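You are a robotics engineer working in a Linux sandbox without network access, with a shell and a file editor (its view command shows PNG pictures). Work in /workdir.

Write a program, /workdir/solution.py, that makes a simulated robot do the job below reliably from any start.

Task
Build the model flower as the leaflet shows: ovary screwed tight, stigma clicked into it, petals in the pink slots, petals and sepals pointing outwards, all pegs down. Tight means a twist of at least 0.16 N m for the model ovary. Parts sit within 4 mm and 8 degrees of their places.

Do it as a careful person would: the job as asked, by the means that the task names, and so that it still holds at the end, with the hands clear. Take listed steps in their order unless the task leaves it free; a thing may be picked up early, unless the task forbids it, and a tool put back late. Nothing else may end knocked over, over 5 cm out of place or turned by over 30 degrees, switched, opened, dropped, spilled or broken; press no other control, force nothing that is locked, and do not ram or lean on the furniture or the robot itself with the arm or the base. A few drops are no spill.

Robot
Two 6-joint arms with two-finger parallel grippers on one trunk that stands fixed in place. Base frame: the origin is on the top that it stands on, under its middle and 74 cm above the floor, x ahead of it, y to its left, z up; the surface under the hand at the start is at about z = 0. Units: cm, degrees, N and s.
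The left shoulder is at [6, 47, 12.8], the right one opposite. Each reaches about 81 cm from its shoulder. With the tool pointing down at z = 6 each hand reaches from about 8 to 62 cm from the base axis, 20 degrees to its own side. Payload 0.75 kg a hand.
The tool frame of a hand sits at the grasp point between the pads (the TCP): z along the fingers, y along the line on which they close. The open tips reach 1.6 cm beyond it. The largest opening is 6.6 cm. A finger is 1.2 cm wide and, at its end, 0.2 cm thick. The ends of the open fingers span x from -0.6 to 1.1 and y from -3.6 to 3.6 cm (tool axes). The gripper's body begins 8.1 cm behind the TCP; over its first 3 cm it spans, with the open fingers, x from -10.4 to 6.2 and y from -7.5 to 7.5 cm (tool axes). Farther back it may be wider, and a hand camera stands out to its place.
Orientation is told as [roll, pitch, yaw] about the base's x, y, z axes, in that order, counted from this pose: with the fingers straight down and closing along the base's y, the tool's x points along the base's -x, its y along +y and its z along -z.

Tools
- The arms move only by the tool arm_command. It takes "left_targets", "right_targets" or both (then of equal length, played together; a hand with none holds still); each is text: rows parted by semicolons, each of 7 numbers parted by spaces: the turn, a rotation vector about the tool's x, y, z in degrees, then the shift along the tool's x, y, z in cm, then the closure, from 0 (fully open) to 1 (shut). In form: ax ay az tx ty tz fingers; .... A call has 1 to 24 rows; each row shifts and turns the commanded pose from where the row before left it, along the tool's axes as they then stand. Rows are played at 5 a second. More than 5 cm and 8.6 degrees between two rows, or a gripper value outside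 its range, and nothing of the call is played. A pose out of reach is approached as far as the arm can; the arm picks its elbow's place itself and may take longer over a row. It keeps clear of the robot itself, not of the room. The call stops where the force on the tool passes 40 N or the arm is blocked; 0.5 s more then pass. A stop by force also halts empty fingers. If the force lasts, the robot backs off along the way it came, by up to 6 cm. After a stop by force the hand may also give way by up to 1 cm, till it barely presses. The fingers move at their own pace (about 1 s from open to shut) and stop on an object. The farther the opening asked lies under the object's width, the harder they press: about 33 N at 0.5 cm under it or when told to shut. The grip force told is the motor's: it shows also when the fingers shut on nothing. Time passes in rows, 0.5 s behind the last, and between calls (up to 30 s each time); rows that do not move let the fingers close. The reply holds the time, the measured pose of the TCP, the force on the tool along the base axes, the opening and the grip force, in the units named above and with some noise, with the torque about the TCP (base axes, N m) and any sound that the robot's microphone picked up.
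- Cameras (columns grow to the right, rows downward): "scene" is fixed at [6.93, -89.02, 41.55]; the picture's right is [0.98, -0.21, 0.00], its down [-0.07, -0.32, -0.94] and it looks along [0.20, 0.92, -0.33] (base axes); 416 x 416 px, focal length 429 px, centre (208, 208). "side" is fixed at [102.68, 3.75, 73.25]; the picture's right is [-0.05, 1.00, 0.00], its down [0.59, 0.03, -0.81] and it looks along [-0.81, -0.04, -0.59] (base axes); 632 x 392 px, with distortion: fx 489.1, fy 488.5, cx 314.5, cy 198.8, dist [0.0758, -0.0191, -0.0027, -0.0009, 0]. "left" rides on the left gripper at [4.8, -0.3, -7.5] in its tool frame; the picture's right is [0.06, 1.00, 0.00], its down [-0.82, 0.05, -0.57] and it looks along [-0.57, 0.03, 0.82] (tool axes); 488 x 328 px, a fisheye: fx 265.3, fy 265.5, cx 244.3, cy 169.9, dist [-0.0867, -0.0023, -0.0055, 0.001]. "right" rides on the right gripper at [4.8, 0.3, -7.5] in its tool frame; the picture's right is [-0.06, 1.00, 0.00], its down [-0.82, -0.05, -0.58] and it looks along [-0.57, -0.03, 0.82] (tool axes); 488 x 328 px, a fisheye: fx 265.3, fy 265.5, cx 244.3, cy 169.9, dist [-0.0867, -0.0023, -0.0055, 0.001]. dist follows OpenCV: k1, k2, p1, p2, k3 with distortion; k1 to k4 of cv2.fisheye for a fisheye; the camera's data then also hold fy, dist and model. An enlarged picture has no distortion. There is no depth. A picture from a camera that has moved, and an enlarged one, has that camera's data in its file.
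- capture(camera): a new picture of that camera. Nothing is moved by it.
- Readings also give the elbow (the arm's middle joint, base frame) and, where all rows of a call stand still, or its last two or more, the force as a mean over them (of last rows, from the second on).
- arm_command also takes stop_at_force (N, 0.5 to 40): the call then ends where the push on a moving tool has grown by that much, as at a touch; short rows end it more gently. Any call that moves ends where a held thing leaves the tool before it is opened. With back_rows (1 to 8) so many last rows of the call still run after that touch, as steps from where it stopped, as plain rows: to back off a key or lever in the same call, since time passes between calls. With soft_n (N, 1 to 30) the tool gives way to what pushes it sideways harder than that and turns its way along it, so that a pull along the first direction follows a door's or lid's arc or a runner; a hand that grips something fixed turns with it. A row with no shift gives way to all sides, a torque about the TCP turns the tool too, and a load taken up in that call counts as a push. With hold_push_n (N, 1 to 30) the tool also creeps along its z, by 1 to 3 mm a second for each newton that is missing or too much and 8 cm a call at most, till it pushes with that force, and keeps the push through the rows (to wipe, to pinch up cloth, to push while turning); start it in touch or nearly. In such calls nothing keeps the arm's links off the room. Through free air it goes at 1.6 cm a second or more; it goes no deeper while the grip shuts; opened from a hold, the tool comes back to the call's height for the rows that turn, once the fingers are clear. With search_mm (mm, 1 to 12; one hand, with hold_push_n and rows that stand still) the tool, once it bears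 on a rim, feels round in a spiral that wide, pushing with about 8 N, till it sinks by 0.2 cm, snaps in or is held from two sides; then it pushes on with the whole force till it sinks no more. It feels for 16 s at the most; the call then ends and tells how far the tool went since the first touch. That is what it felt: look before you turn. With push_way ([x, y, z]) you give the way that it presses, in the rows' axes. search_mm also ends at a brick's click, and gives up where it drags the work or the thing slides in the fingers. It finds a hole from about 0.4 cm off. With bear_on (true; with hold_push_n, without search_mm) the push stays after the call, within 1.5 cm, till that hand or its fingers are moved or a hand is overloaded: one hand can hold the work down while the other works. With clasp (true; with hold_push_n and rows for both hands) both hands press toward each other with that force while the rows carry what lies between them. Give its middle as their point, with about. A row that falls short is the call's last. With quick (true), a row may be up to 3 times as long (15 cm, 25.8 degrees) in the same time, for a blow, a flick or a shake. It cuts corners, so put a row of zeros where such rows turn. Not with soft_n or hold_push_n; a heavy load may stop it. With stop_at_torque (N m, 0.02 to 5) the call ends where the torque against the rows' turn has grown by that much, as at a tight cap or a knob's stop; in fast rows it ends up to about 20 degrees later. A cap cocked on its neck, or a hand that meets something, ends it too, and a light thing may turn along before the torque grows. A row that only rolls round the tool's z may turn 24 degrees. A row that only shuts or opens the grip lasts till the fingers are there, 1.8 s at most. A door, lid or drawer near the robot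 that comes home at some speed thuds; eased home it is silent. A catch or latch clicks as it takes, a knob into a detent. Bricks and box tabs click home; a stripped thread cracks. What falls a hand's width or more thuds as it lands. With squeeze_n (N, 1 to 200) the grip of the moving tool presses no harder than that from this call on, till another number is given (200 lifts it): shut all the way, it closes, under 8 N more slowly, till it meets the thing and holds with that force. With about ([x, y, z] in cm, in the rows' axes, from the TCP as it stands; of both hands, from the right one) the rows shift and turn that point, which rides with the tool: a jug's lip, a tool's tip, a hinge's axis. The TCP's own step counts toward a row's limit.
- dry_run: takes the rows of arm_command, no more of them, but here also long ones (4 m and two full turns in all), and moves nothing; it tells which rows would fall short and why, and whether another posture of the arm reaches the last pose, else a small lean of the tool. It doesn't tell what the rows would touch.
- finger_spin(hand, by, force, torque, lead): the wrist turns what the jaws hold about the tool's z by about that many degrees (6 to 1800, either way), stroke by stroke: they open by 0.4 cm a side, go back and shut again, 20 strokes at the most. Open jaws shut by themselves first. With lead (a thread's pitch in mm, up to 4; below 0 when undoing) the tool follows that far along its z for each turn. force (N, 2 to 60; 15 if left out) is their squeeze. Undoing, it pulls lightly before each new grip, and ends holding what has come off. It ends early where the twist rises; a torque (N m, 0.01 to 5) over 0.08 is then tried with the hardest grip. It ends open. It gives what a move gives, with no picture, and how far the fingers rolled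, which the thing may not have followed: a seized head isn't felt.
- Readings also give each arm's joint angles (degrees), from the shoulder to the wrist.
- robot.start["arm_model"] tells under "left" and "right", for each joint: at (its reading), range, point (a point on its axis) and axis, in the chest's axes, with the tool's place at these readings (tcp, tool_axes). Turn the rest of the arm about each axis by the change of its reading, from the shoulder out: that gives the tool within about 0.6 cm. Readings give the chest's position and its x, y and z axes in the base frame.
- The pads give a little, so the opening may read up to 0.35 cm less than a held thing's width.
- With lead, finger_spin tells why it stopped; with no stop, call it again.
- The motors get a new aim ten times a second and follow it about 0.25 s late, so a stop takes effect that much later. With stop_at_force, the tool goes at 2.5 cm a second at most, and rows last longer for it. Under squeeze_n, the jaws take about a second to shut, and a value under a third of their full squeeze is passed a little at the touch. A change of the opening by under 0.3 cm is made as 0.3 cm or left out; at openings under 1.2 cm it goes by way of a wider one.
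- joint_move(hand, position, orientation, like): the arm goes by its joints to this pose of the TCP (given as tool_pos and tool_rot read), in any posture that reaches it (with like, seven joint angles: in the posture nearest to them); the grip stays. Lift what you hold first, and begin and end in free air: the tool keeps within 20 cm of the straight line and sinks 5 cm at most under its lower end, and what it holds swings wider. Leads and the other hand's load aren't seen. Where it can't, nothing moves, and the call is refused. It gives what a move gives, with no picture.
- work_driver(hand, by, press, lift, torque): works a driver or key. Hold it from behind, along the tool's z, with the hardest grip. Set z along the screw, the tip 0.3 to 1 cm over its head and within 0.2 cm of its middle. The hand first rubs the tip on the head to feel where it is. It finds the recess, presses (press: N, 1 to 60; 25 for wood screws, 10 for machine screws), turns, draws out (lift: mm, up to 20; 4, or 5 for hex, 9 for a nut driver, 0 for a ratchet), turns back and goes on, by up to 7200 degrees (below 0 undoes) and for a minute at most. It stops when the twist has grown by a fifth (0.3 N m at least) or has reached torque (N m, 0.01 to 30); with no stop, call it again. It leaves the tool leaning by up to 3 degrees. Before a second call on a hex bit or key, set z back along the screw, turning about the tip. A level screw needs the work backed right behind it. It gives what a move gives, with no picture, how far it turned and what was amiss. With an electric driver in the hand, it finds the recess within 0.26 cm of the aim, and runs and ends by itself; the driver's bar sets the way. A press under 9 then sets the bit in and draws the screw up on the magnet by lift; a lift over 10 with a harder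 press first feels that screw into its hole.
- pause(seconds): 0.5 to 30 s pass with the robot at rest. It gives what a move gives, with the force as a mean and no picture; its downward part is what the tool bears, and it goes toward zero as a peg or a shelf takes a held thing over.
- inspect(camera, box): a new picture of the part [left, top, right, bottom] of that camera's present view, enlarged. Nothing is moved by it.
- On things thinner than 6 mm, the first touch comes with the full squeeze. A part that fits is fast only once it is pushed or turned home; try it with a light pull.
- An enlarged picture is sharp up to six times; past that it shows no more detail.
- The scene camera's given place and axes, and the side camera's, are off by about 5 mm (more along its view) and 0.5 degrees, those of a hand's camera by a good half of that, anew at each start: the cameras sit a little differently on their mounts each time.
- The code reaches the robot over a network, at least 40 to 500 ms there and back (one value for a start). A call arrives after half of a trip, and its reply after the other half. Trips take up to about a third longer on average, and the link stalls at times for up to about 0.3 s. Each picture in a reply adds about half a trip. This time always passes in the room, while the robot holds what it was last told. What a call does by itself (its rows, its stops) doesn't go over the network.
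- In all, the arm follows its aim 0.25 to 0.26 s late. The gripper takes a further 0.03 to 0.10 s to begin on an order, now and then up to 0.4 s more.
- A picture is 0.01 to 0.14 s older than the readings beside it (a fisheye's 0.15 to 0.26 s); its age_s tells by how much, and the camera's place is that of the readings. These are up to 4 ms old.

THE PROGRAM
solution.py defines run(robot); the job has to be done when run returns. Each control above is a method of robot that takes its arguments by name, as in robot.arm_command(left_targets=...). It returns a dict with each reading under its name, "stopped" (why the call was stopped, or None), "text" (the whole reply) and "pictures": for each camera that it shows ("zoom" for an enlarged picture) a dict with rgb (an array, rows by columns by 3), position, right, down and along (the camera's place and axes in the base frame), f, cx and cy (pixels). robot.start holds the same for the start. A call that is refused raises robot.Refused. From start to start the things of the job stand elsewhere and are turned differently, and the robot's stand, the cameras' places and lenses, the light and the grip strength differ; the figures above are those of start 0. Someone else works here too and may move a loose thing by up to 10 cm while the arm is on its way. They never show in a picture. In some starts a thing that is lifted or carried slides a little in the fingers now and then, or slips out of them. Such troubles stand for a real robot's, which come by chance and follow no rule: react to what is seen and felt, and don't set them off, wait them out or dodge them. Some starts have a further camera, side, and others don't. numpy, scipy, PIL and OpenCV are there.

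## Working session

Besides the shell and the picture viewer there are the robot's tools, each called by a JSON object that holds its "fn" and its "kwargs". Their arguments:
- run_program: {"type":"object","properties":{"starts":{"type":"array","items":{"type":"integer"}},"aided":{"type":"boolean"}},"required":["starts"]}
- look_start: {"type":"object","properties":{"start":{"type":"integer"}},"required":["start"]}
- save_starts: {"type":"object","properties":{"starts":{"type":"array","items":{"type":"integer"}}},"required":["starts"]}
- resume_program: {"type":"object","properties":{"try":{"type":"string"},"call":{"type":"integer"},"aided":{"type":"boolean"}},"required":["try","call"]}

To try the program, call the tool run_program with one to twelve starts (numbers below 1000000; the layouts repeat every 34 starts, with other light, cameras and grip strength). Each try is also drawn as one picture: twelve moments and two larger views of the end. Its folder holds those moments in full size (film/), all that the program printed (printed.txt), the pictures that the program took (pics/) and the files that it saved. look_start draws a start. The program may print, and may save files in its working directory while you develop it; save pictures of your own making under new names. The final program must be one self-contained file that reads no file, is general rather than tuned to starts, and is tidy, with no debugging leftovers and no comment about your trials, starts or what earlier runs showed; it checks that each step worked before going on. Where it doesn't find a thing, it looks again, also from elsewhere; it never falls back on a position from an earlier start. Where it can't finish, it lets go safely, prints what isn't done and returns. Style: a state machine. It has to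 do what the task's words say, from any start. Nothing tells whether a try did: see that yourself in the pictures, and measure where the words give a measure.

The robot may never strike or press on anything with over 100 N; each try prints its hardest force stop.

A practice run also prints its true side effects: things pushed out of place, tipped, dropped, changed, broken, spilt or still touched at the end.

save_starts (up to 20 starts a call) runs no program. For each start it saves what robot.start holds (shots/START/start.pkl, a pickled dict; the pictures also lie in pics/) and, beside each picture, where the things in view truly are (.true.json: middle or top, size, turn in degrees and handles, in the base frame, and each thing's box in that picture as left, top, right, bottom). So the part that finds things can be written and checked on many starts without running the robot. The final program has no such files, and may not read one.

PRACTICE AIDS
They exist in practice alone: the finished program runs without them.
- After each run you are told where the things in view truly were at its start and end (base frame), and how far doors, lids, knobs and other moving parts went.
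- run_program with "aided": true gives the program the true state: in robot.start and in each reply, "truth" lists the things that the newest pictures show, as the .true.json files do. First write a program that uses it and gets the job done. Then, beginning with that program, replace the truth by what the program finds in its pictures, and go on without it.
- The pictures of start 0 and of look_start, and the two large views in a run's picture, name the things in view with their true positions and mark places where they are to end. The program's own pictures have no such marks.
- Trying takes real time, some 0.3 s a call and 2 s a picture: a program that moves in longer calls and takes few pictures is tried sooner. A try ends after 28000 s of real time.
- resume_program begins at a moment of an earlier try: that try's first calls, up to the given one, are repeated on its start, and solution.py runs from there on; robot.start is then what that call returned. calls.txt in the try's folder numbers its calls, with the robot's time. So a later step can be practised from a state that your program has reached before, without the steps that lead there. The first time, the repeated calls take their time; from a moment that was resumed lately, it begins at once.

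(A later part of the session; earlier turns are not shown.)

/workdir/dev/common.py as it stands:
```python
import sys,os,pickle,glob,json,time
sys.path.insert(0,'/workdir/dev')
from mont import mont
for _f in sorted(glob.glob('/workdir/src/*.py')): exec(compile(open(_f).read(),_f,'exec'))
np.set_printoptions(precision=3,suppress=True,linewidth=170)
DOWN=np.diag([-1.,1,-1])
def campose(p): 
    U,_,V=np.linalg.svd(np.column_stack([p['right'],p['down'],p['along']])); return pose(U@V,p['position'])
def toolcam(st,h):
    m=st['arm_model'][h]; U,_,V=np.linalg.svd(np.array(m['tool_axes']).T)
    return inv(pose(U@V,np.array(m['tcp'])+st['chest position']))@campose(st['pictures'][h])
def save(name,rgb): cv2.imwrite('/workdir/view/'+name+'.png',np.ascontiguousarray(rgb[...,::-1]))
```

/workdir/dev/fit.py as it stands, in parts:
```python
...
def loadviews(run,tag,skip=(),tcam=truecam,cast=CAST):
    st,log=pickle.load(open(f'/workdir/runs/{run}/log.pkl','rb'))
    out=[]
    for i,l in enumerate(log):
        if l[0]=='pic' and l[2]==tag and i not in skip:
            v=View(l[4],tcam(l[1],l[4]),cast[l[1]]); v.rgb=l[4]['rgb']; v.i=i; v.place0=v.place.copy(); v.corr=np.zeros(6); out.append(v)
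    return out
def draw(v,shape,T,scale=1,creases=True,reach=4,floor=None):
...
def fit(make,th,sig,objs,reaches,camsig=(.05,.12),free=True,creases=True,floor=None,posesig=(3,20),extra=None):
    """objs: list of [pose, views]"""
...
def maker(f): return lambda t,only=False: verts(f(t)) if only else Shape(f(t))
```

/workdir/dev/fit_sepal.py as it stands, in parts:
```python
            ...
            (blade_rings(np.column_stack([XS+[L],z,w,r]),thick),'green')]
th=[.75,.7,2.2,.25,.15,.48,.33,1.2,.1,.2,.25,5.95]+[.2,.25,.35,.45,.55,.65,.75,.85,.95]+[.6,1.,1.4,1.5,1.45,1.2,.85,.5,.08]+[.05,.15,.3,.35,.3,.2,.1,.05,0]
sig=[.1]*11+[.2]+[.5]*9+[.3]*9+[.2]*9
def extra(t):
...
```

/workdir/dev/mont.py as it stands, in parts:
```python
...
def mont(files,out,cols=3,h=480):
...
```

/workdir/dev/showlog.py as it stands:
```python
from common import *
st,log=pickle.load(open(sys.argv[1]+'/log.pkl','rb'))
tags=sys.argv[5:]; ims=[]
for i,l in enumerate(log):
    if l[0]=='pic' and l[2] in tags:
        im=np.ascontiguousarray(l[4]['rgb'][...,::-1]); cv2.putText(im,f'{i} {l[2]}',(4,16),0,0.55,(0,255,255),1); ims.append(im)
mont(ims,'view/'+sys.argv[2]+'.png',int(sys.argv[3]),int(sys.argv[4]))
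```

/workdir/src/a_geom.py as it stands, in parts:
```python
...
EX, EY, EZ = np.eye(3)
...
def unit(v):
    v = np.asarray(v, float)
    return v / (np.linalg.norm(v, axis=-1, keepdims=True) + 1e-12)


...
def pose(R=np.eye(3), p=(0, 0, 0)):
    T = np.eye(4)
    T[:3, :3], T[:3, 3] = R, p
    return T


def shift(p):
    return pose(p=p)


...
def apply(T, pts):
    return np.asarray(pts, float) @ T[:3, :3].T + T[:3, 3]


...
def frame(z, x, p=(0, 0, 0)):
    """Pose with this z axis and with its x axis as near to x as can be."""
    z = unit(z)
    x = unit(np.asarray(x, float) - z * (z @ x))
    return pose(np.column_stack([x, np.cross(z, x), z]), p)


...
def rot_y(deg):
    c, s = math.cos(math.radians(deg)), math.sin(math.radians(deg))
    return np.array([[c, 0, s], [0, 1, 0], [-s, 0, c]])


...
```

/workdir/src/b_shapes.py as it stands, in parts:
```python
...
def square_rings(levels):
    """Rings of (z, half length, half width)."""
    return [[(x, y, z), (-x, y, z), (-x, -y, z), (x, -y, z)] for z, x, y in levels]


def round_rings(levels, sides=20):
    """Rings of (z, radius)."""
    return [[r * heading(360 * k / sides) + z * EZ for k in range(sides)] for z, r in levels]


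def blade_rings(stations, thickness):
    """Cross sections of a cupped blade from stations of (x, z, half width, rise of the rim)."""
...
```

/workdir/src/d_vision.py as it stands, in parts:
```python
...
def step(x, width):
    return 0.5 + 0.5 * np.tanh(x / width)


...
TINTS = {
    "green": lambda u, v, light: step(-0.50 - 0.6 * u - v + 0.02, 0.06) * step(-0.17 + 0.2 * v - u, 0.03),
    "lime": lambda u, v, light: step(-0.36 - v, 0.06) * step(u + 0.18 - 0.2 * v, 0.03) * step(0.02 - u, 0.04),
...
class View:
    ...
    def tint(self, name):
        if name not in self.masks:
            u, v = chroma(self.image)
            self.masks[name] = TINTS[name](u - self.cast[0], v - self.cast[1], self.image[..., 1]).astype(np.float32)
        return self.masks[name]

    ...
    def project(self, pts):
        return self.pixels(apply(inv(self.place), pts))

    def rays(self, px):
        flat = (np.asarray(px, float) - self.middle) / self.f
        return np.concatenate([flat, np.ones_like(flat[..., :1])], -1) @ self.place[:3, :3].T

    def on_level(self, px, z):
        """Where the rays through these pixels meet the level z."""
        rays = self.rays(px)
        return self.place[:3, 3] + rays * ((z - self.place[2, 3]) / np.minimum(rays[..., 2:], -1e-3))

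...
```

View /workdir/view/a.png

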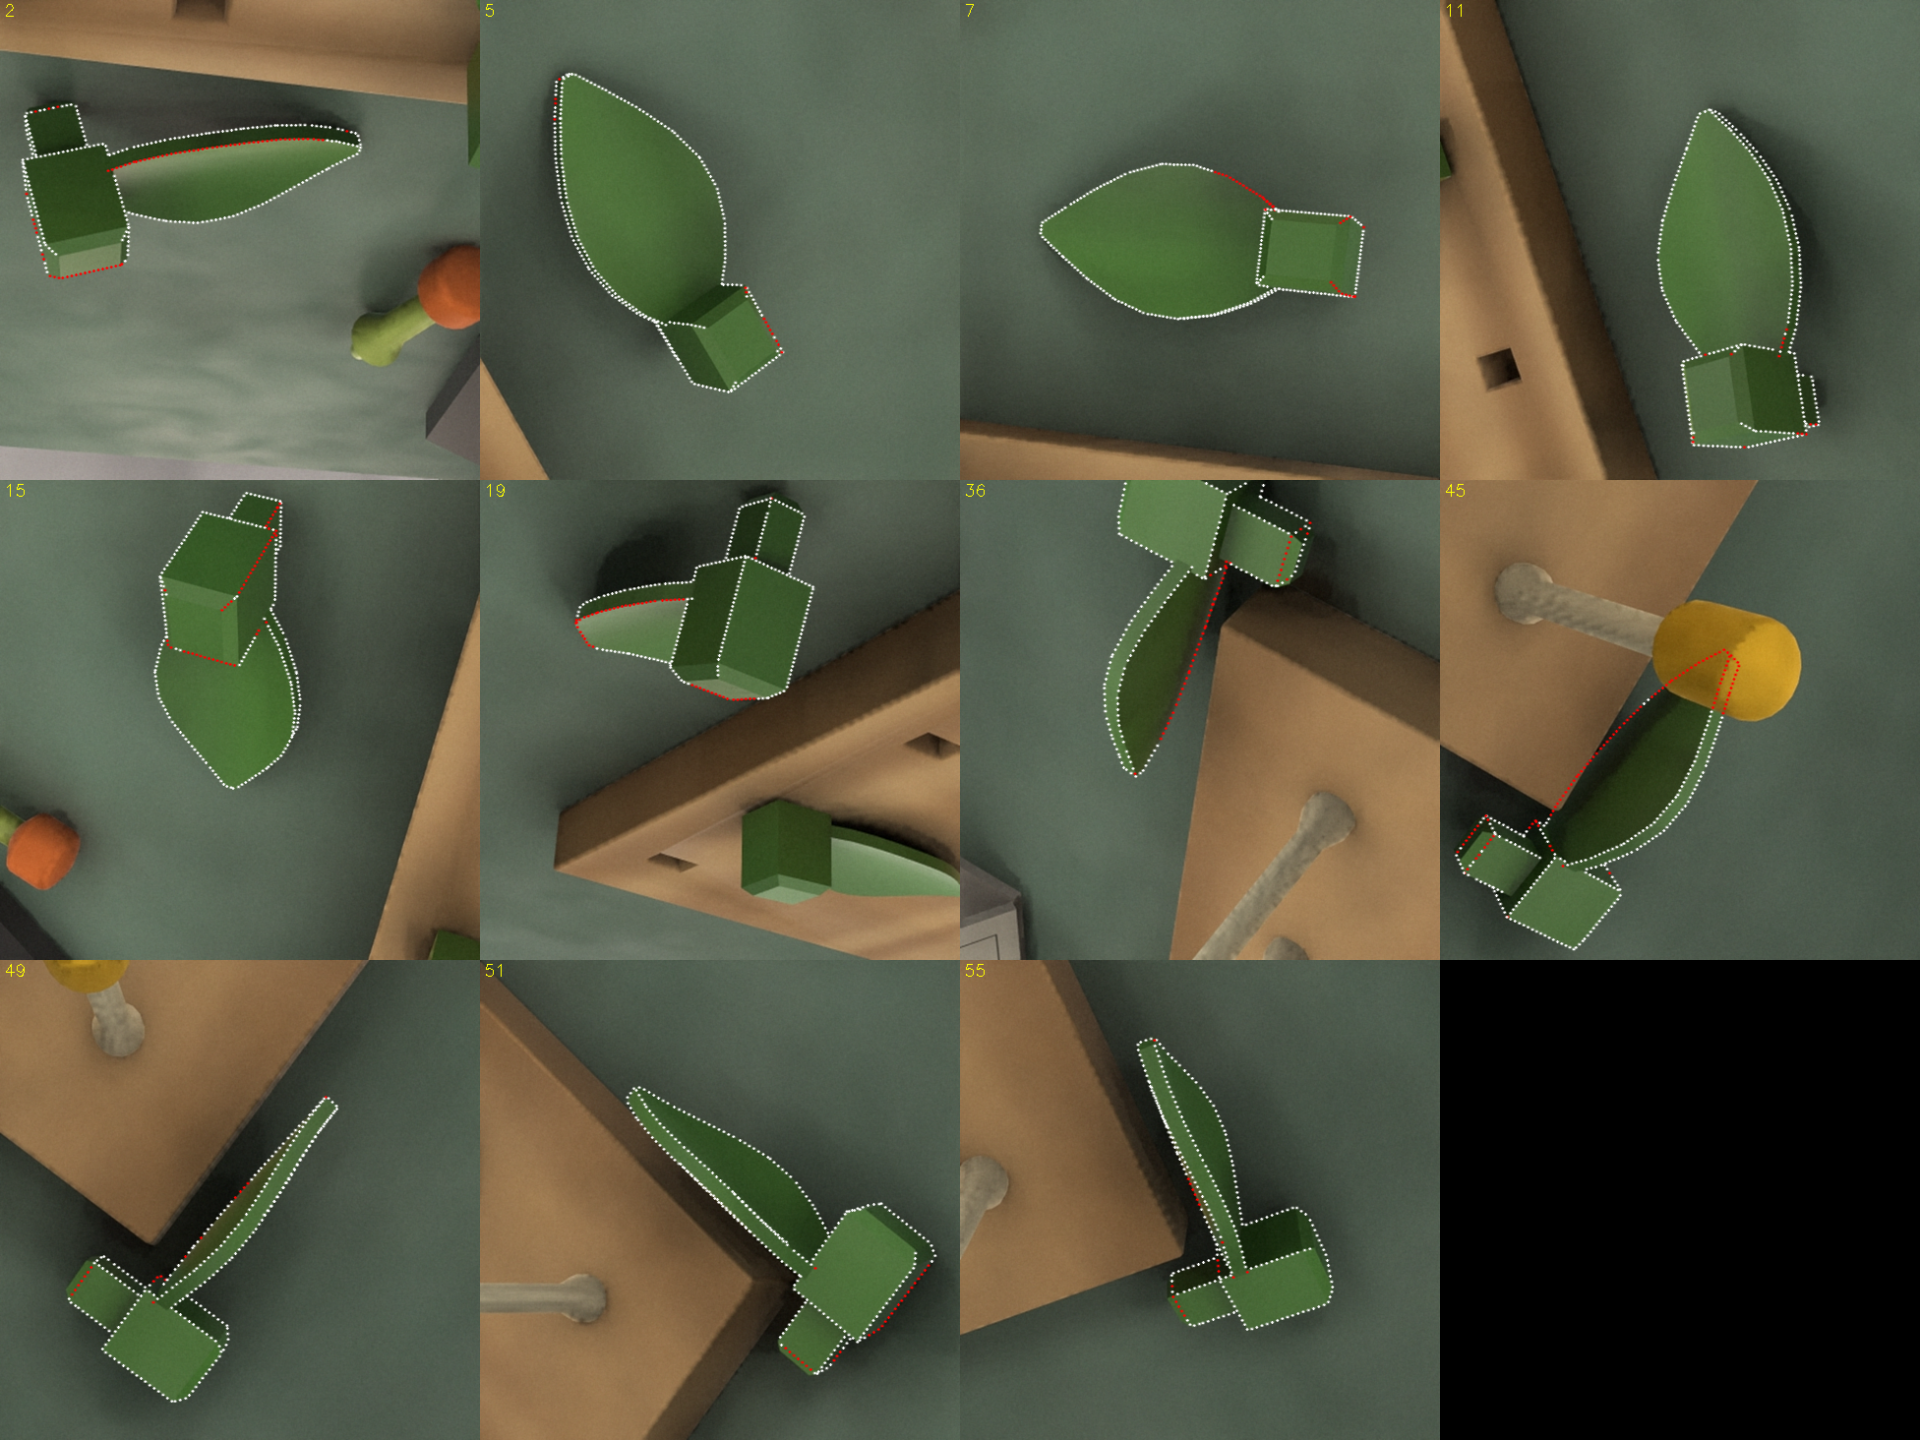

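```bash
cd /workdir; sed -i 's/th=\[.75,.7,2.2,.25,.15,.48,.33,1.2,.1,.2,.25,5.95\]/th=[.8,.7,2.0,.2,.2,.5,.35,1.25,.12,.15,.3,5.86]/; s/sig=\[.1\]\*11/sig=[.1]*7+[.03,.02,.02,.1]/' dev/fit_sepal.py; cat >> dev/fit_sepal.py <<'E'
ims=[]
for T,vs in objs:
    for v in vs:
        if v.i in (2,19,36,45,49,51,55,15):
            c=v.project(apply(T,[0,0,-.7])); im=draw(v,S,T,3); raw=cv2.resize(v.rgb[...,::-1],None,fx=3,fy=3,interpolation=cv2.INTER_CUBIC)
            for I in (raw,im): ims.append(cv2.convertScaleAbs(cv2.getRectSubPix(I,(360,360),tuple(c*3)),alpha=1.6))
mont(ims,'view/a.png',4,400)
E
python3 dev/fit_sepal.py | head -8
```

```text
rms/clear [[0.285 0.345 0.315 0.297 0.298 0.232 0.249 0.251 0.213 0.323 0.266]
 [0.627 0.668 0.602 0.652 0.58  0.595 0.511 0.493 0.739 0.693 0.652]]
[0.802 0.702 2.    0.195 0.193 0.501 0.355 1.338 0.115 0.166 0.307 5.86 ]
[0.002 0.002 0.008 0.009 0.011 0.002 0.003 0.007 0.01  0.01  0.003 0.011]
[[0.353 0.364 0.393 0.435 0.489 0.553 0.619 0.683 0.735]
 [0.632 1.057 1.384 1.539 1.509 1.295 0.928 0.531 0.126]
 [0.056 0.186 0.32  0.401 0.384 0.279 0.141 0.042 0.005]]
[-0.802 -1.539 -1.338] [5.874 1.539 2.   ]
```

View /workdir/view/a.png

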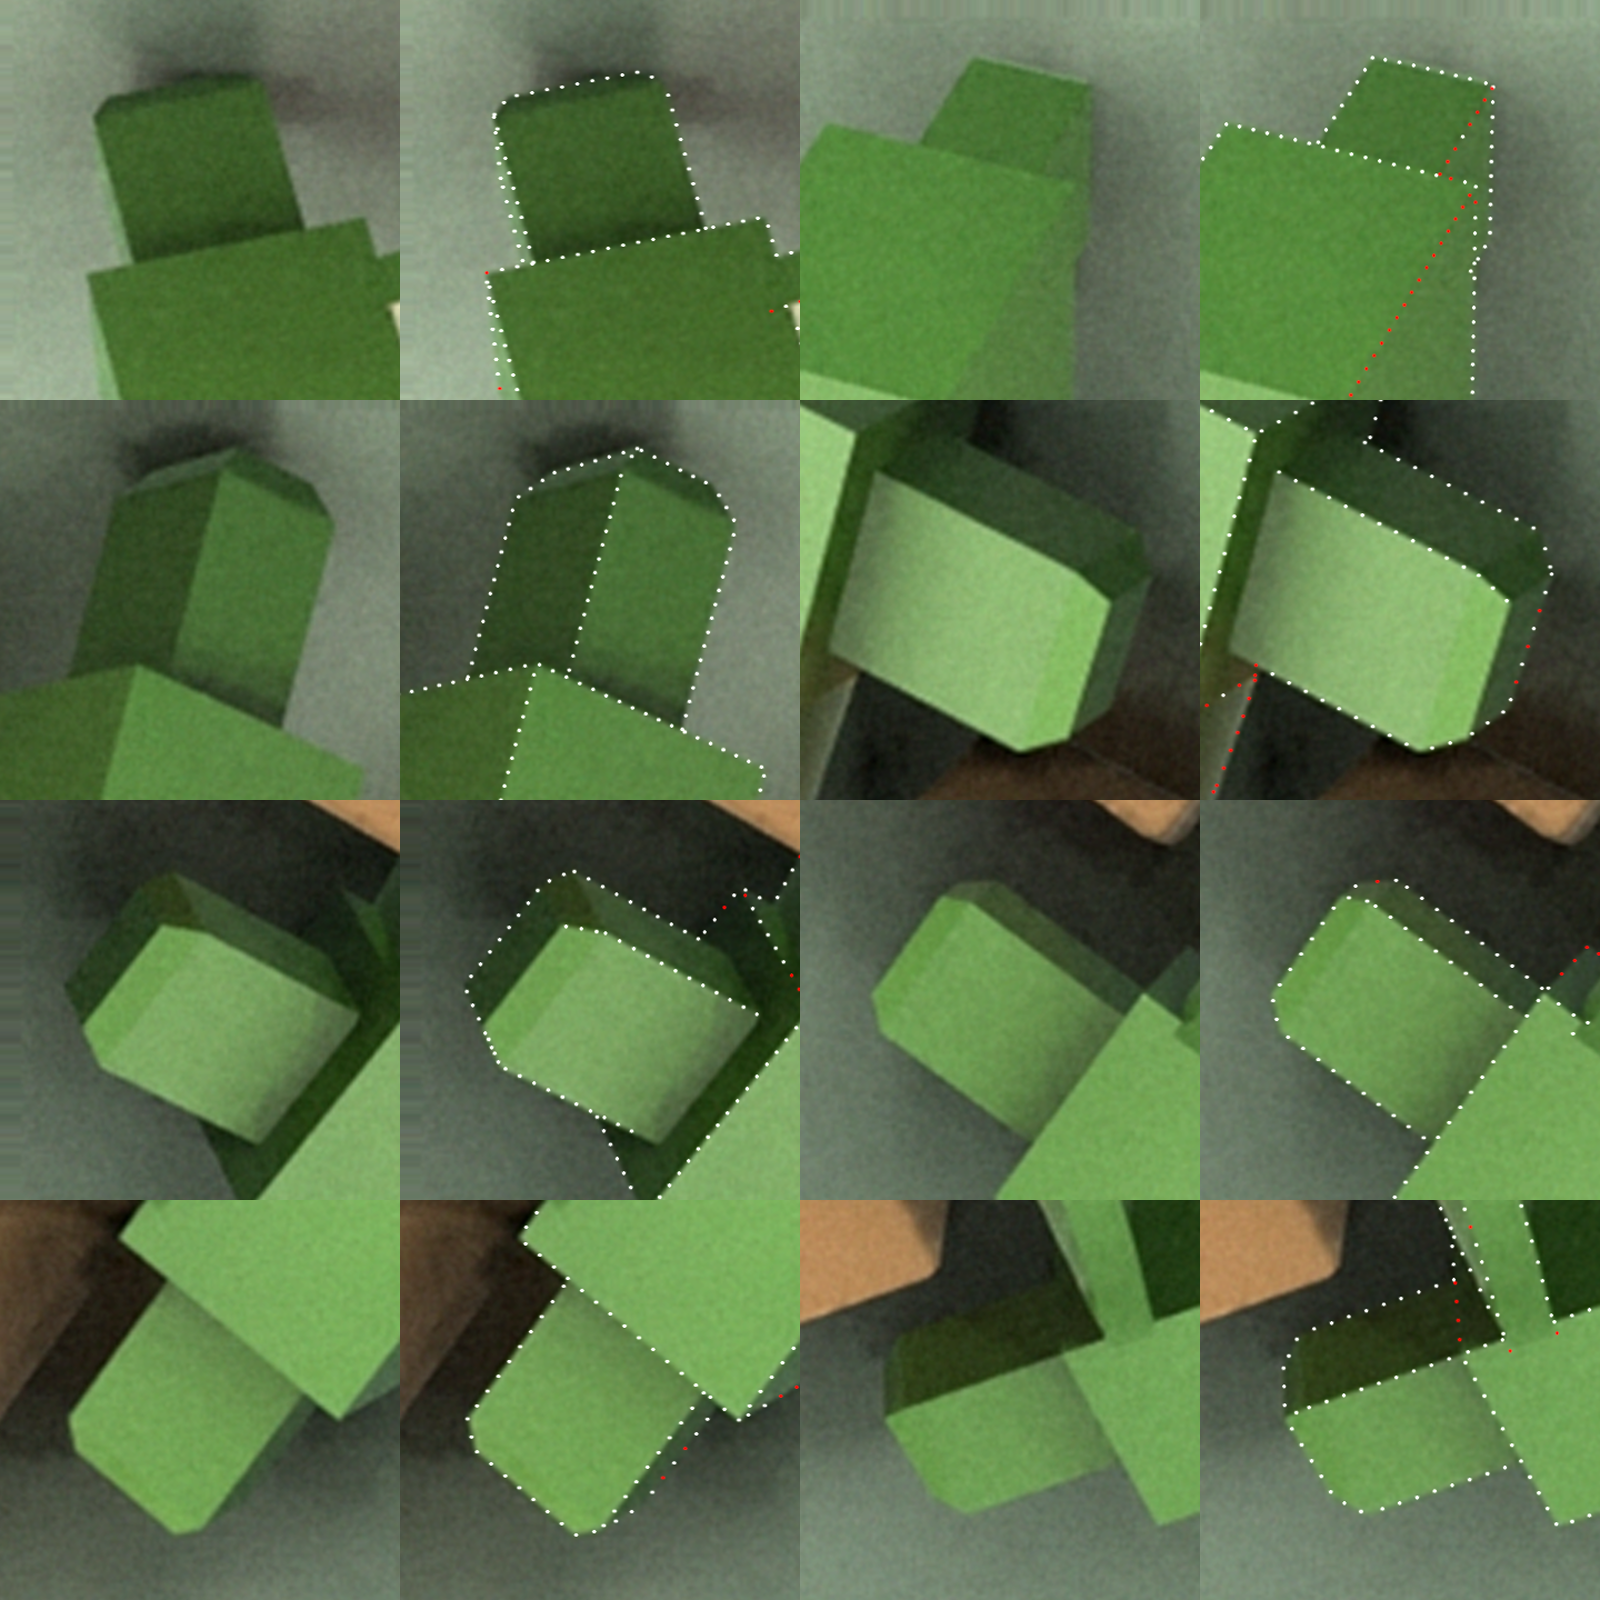

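```bash
cd /workdir; python3 - <<'E'
import re
s=open('src/d_vision.py').read()
s=s.replace('''"green": lambda u, v, light: step(-0.50 - 0.6 * u - v + 0.02, 0.06) * step(-0.17 + 0.2 * v - u, 0.03),''','''"green": lambda u, v, light: step(-0.48 - 0.6 * u - v, 0.06) * step(-0.17 + 0.2 * v - u, 0.03),
    "leaf": lambda u, v, light: step(-0.48 - 0.6 * u - v, 0.06) * step(-0.02 + 0.1 * v - u, 0.04),''')
open('src/d_vision.py','w').write(s)
E
cat > dev/fit_petal.py <<'E'
from fit import *
XS=[0.6,1.5,2.5,3.5,4.5,5.4,6.3,7.0,7.6,8.0]
def lofts(t):
    bx,by,bh,cz,cx,thick,L=t[:7]; z,w,r=t[7:].reshape(3,-1)
    return [(square_rings([(0,bx,by),(bh-cz,bx,by),(bh,bx-cx,by-cx)]),'pink'),
            (blade_rings(np.column_stack([XS+[L],z,w,r]),thick),'pink')]
th=[.8,.7,2.,.2,.2,.3,8.5]+[.35,.6,.9,1.2,1.55,1.9,2.3,2.65,2.95,3.2,3.4]+[.6,1.4,2.1,2.7,3.05,3.1,2.7,2.1,1.3,.6,.1]+[.03,.15,.35,.6,.75,.75,.6,.35,.15,.05,0]
sig=[.05]*6+[.2]+[.8]*11+[.4]*11+[.3]*11
def extra(t):
    z,w,r=t[7:].reshape(3,-1); return np.concatenate([np.diff(np.diff(z)/np.diff(XS+[t[6]]),2)/.03,(r-w**2*(r[4]/w[4]**2))/.05])
make=maker(lofts); S=make(np.array(th)); c=np.array([3.85,0,1.2])
R1=rot_y(4)
objs=[[pose(R1,np.array([27.5,19.9,2.8])-R1@c),loadviews('007_start2','petal')]]
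th,sd=fit(make,th,sig,objs,[40,40,30,20,14,11,11,11,10,8,6,5,4,3,3,3,2,2],extra=extra)
print(th[:7],sd[:7],th[7:].reshape(3,-1),sep='\n'); S=make(th); print(S.vertices.min(0),S.vertices.max(0))
for T,vs in objs:
    print(T); print(np.array([v.corr for v in vs]))
mont([draw(v,S,T) for T,vs in objs for v in vs],'view/a.png',4,480)
E
python3 dev/fit_petal.py
cat > dev/fit_round.py <<'E'
from fit import *
def go(name,lofts,th,sig,T,views,reaches,floor=None):
    make=maker(lofts); objs=[[T,views]]
    th,sd=fit(make,th,sig,objs,reaches,floor=floor); S=make(th); T=objs[0][0]
    print(name,th,sd,T,np.array([v.corr for v in views]),sep='\n')
    return [draw(v,S,T,floor=floor) for v in views]
def centre(views,tint):
    A=np.zeros((3,3)); b=np.zeros(3)
    for v in views:
        m=(v.tint(tint)>.5).astype(np.uint8); n,lab,st,cen=cv2.connectedComponentsWithStats(m)
        k=1+np.argmax(st[1:,4]/(30+np.linalg.norm(cen[1:]-244,axis=1))); d=unit(v.rays(cen[k])); P=np.eye(3)-np.outer(d,d); A+=P; b+=P@v.place[:3,3]
    return np.linalg.solve(A,b)
ims=[]
R=[40,30,20,14,14,10,8,6,5,4,3,3,3,2,2]
V=loadviews('007_start2','ovary'); c=centre(V,'lime'); print(c)
v=V[1]; a=unit(np.diff(v.on_level(np.array([[130,280],[320,268]]),c[2]),axis=0)[0])
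ims+=go('ovary',lambda t:[(round_rings([(0,t[0]),(t[1],t[0]),(t[2],t[3]),(t[2]+.01,t[4]),(t[5],t[4])],24),'lime')],[1.7,2.2,3.0,1.25,.8,4.3],[.3]*6,frame(a,EZ,c-1.9*a),V,R)
V=loadviews('007_start2','stigma'); c=centre(V,'orange'); a=unit(c-centre(V,'lime')); print(c,a)
ims+=go('stigma',lambda t:[(round_rings([(-t[0],t[1]-.08),(-t[0]+.12,t[1]),(0,t[1]),(0.005,t[2]),(t[3],t[2]),(t[4],t[5]),(t[6],t[5])],16),'lime'),(round_rings([(t[6],t[7]),(t[8],t[9]),(t[10],t[9]),(t[11],t[12])],16),'orange')],[.9,.22,.62,.1,.7,.36,3.3,.55,3.6,.8,4.4,4.7,.55],[.3,.1,.1,.05,.2,.1,.3,.1,.3,.1,.3,.3,.1],frame(a,EZ,c-4*a),V,R)
V=loadviews('007_start2','stamen',(59,))
ims+=go('stamen',lambda t:[(round_rings([(0,t[0]),(t[1],t[0]),(t[2],t[3]),(t[4],t[3])],16),'cream'),(round_rings([(t[4],t[5]),(t[6],t[7]),(t[8],t[7]),(t[9],t[10])],16),'yellow')],[.5,.2,.6,.27,5.6,.4,5.9,.65,7.4,7.7,.4],[.1,.1,.2,.1,.3,.1,.3,.1,.3,.3,.1],shift([41.3,-39.8,1.2]),V,R)
mont(ims,'view/b.png',5,390)
E
python3 dev/fit_round.py
```

```text
rms/clear [[0.474 0.409 0.31  0.4   0.492 0.418 0.45 ]
 [0.731 0.718 0.825 0.645 0.732 0.743 0.733]]
[0.797 0.698 2.005 0.2   0.194 0.304 8.48 ]
[0.004 0.004 0.026 0.025 0.028 0.006 0.019]
[[ 1.05   1.231  1.53   1.914  2.351  2.752  3.119  3.354  3.5    3.562  3.594]
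 [ 0.611  1.415  2.086  2.636  3.018  3.142  2.902  2.321  1.387  0.724  0.001]
 [-0.01   0.07   0.193  0.318  0.405  0.434  0.363  0.225  0.091  0.006  0.026]]
[-0.797 -3.142  0.   ] [8.491 3.142 3.772]
[[ 0.998  0.009  0.061 23.429]
 [-0.009  1.     0.002 19.864]
 [-0.061 -0.003  0.998  1.696]
 [ 0.     0.     0.     1.   ]]
[[-0.01  -0.019  0.013  0.017 -0.054 -0.116]
 [-0.002 -0.036  0.009  0.08  -0.041 -0.094]
 [-0.005  0.003 -0.026  0.005 -0.015  0.   ]
 [ 0.005 -0.02   0.007  0.023  0.001 -0.003]
 [-0.012 -0.004 -0.02  -0.001 -0.046 -0.014]
 [ 0.025 -0.02  -0.002  0.053 -0.172 -0.058]
 [ 0.011  0.029  0.001  0.012  0.03   0.045]]
[42.75  21.439  3.494]
rms/clear [[0.303 0.261 0.341 0.268 0.389 0.246]
 [0.729 0.909 0.44  0.715 0.646 0.676]]
ovary
[1.8   2.101 2.89  1.315 0.857 4.299]
[0.004 0.01  0.007 0.006 0.003 0.009]
[[ 0.139 -0.985  0.098 42.543]
 [-0.023 -0.102 -0.995 23.118]
 [ 0.99   0.136 -0.037  3.495]
 [ 0.     0.     0.     1.   ]]
[[ 0.003  0.006  0.002 -0.013  0.021 -0.005]
 [-0.012  0.012  0.006 -0.023 -0.042 -0.047]
 [ 0.012  0.    -0.014 -0.074 -0.083  0.002]
 [-0.01   0.01   0.014 -0.009 -0.     0.057]
 [-0.015  0.019 -0.02  -0.056  0.01  -0.033]
 [-0.004  0.005  0.025  0.001 -0.008 -0.024]]
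[ 12.394 -35.17    0.707] [ 0.945 -0.326  0.018]
rms/clear [[0.328 0.38  0.369]
 [0.658 0.824 0.703]]
stigma
[1.148 0.256 0.75  0.051 0.877 0.434 3.48  0.544 3.756 0.907 4.685 4.973 0.656]
[0.013 0.004 0.005 0.024 0.024 0.003 0.035 0.056 0.013 0.004 0.015 0.021 0.023]
[[  0.089  -0.303   0.949   8.293]
 [  0.358  -0.879  -0.315 -33.85 ]
 [  0.929   0.368   0.03    0.541]
 [  0.      0.      0.      1.   ]]
[[-0.025  0.005 -0.025 -0.062 -0.016 -0.048]
 [-0.009 -0.023 -0.     0.054 -0.02  -0.013]
 [-0.011 -0.011  0.029 -0.036 -0.078  0.061]]
rms/clear [[0.263 0.312 0.276 0.215 0.284 0.295]
 [0.754 0.813 0.8   0.796 0.811 0.777]]
stamen
[0.508 0.293 0.856 0.299 5.298 0.431 5.512 0.648 7.027 7.281 0.424]
[0.005 0.033 0.037 0.002 0.057 0.067 0.019 0.002 0.021 0.028 0.024]
[[  1.     -0.007   0.     41.192]
 [  0.007   1.      0.002 -39.775]
 [ -0.     -0.002   1.      1.45 ]
 [  0.      0.      0.      1.   ]]
[[ 0.029  0.005 -0.019  0.038  0.049  0.007]
 [ 0.019  0.044  0.028 -0.064  0.089  0.199]
 [-0.087 -0.032  0.048  0.194 -0.045  0.132]
 [ 0.017 -0.    -0.03  -0.022 -0.002 -0.001]
 [-0.014 -0.008  0.032  0.008  0.071  0.089]
 [-0.008  0.002 -0.057 -0.076  0.071  0.151]]
```

View /workdir/view/a.png

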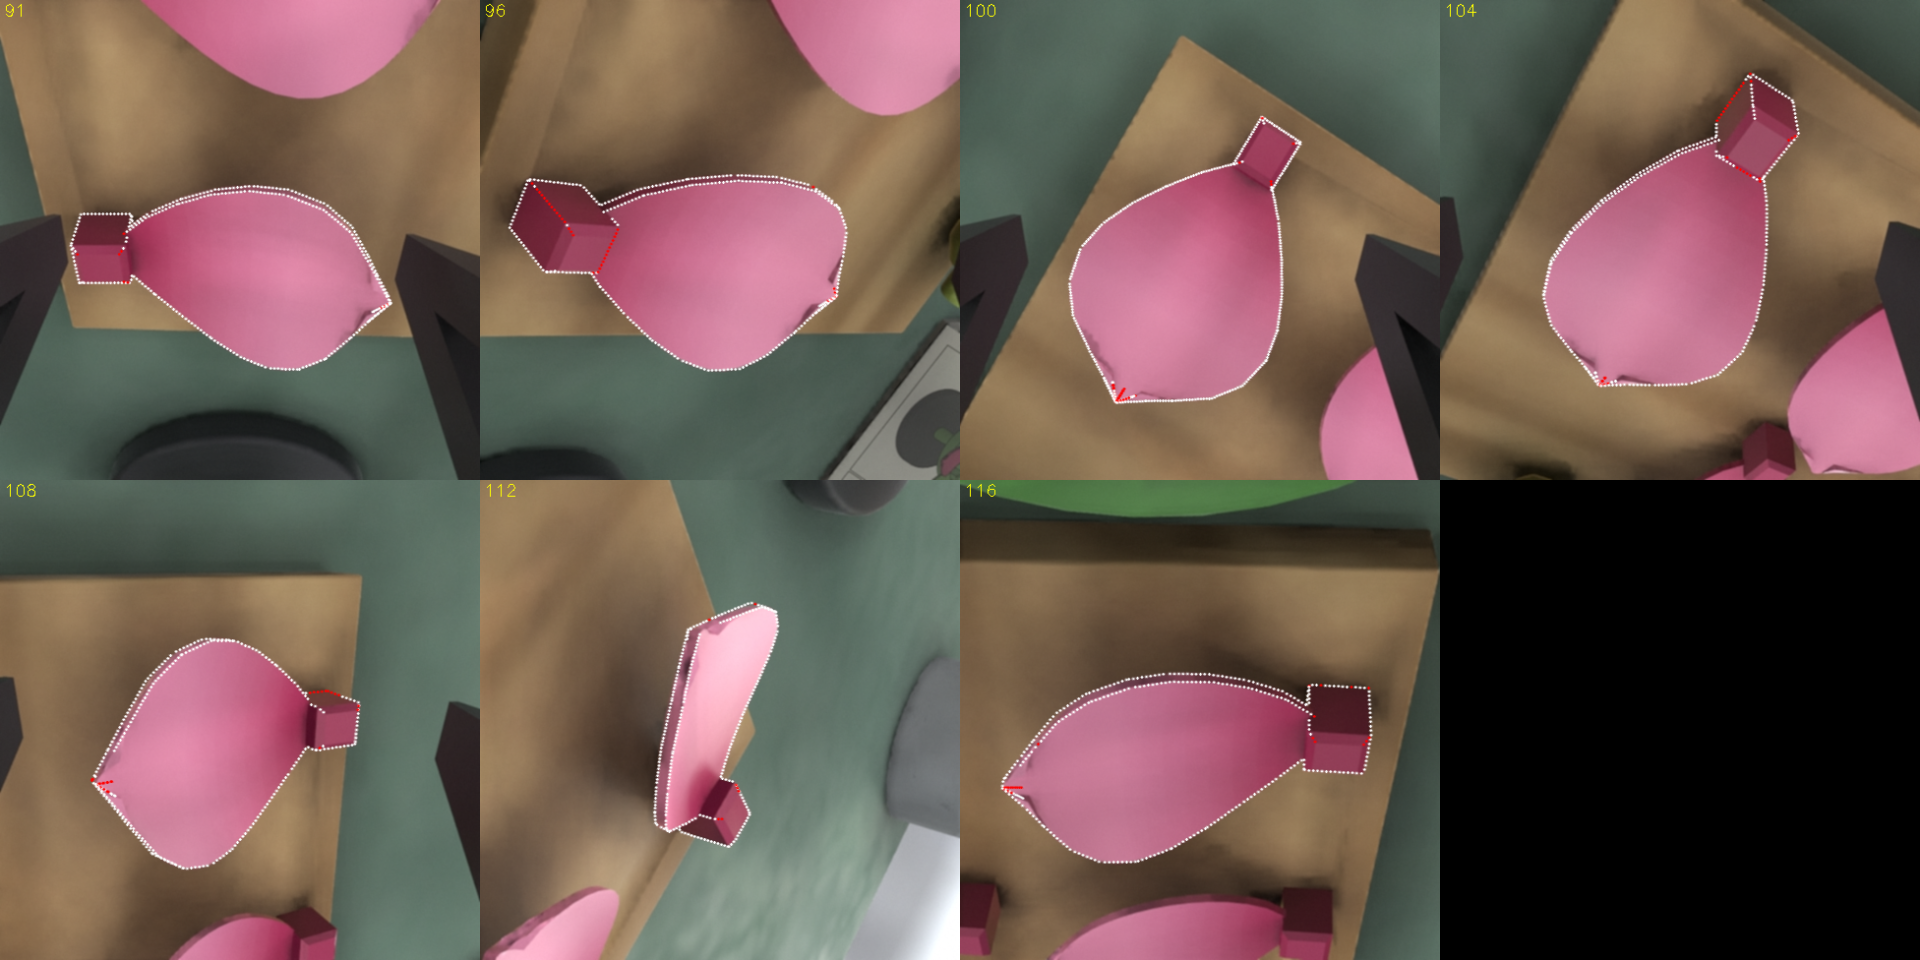

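View /workdir/view/b.png

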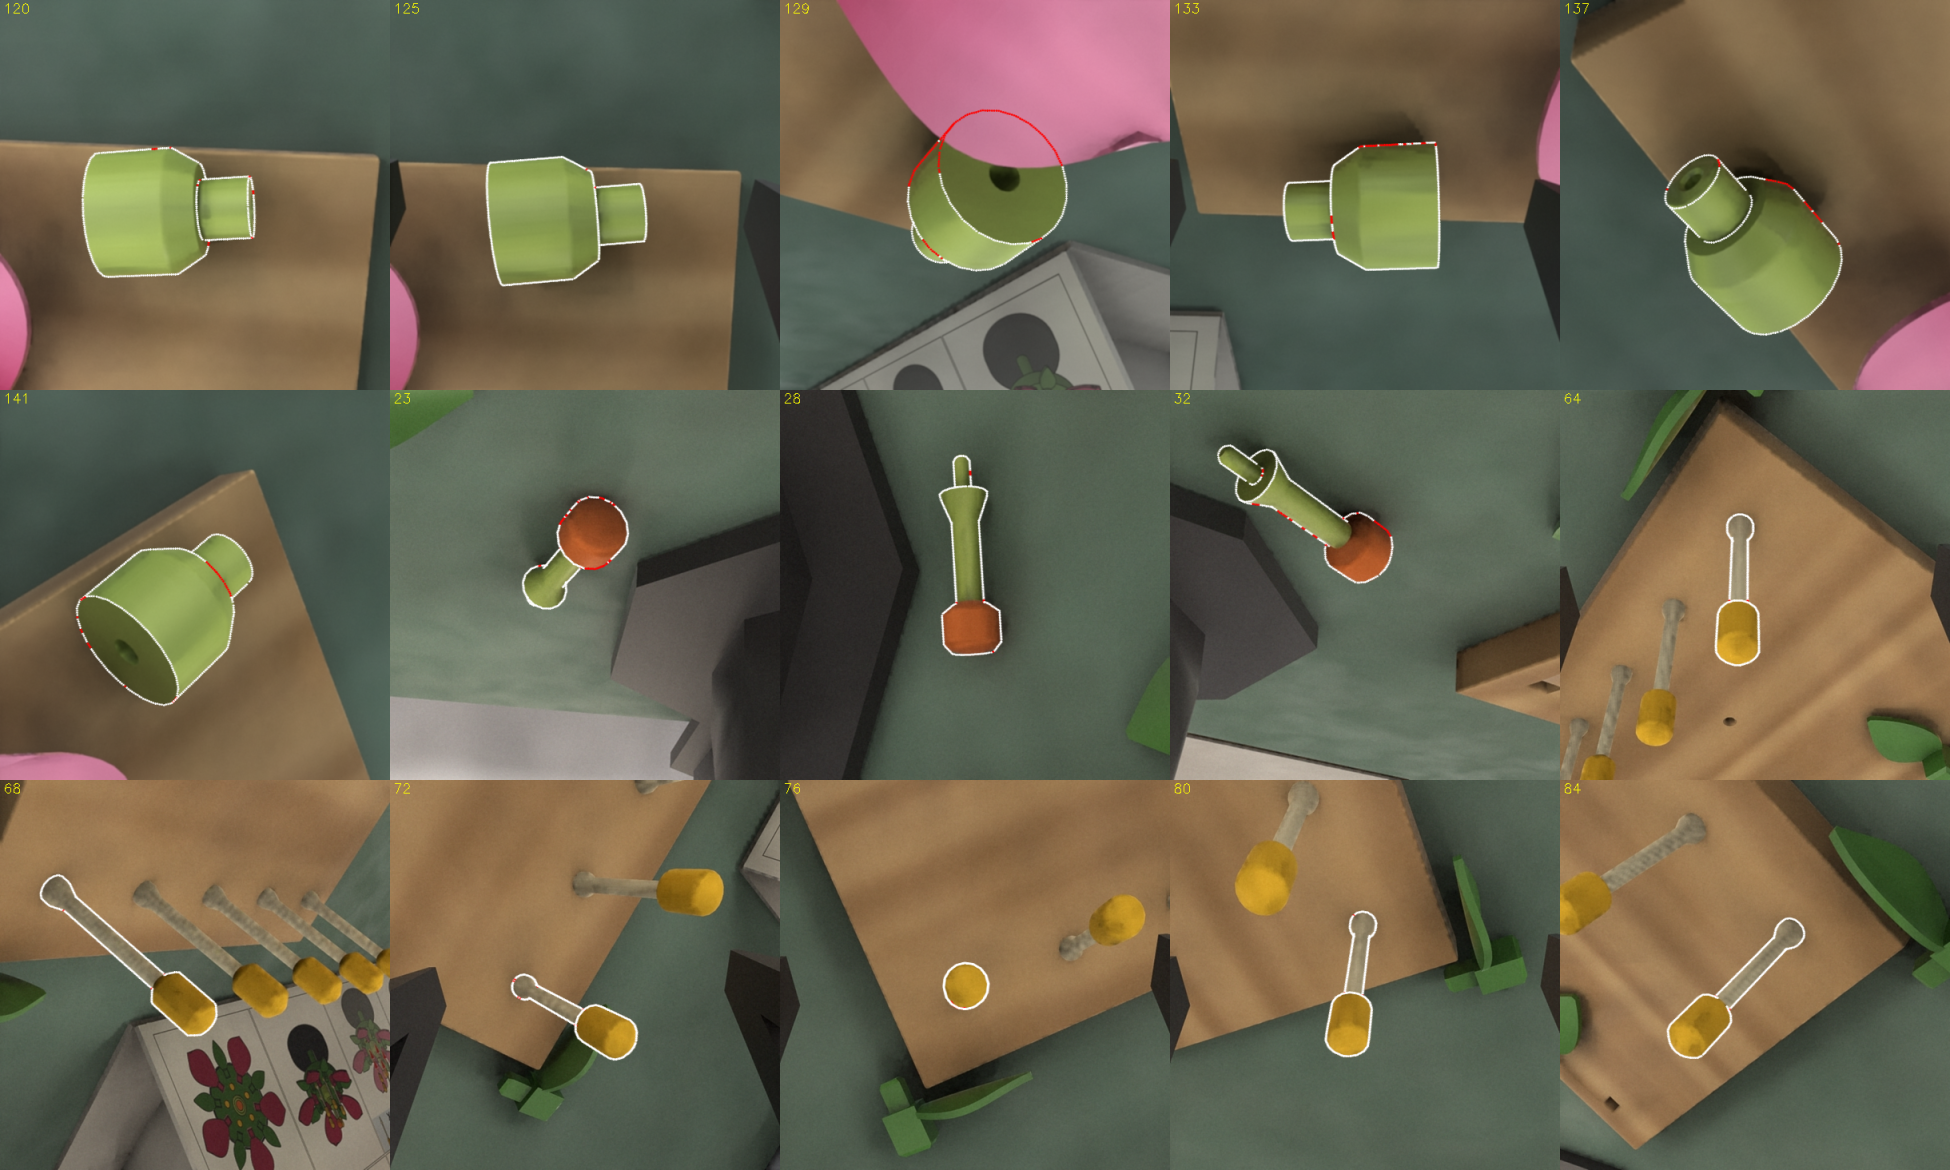

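```bash
cd /workdir
python3 dev/showlog.py runs/007_start2 gr 4 450 grip tips; python3 dev/showlog.py runs/006_start2 fi 3 488 fingers
```

```text
(no output)
```

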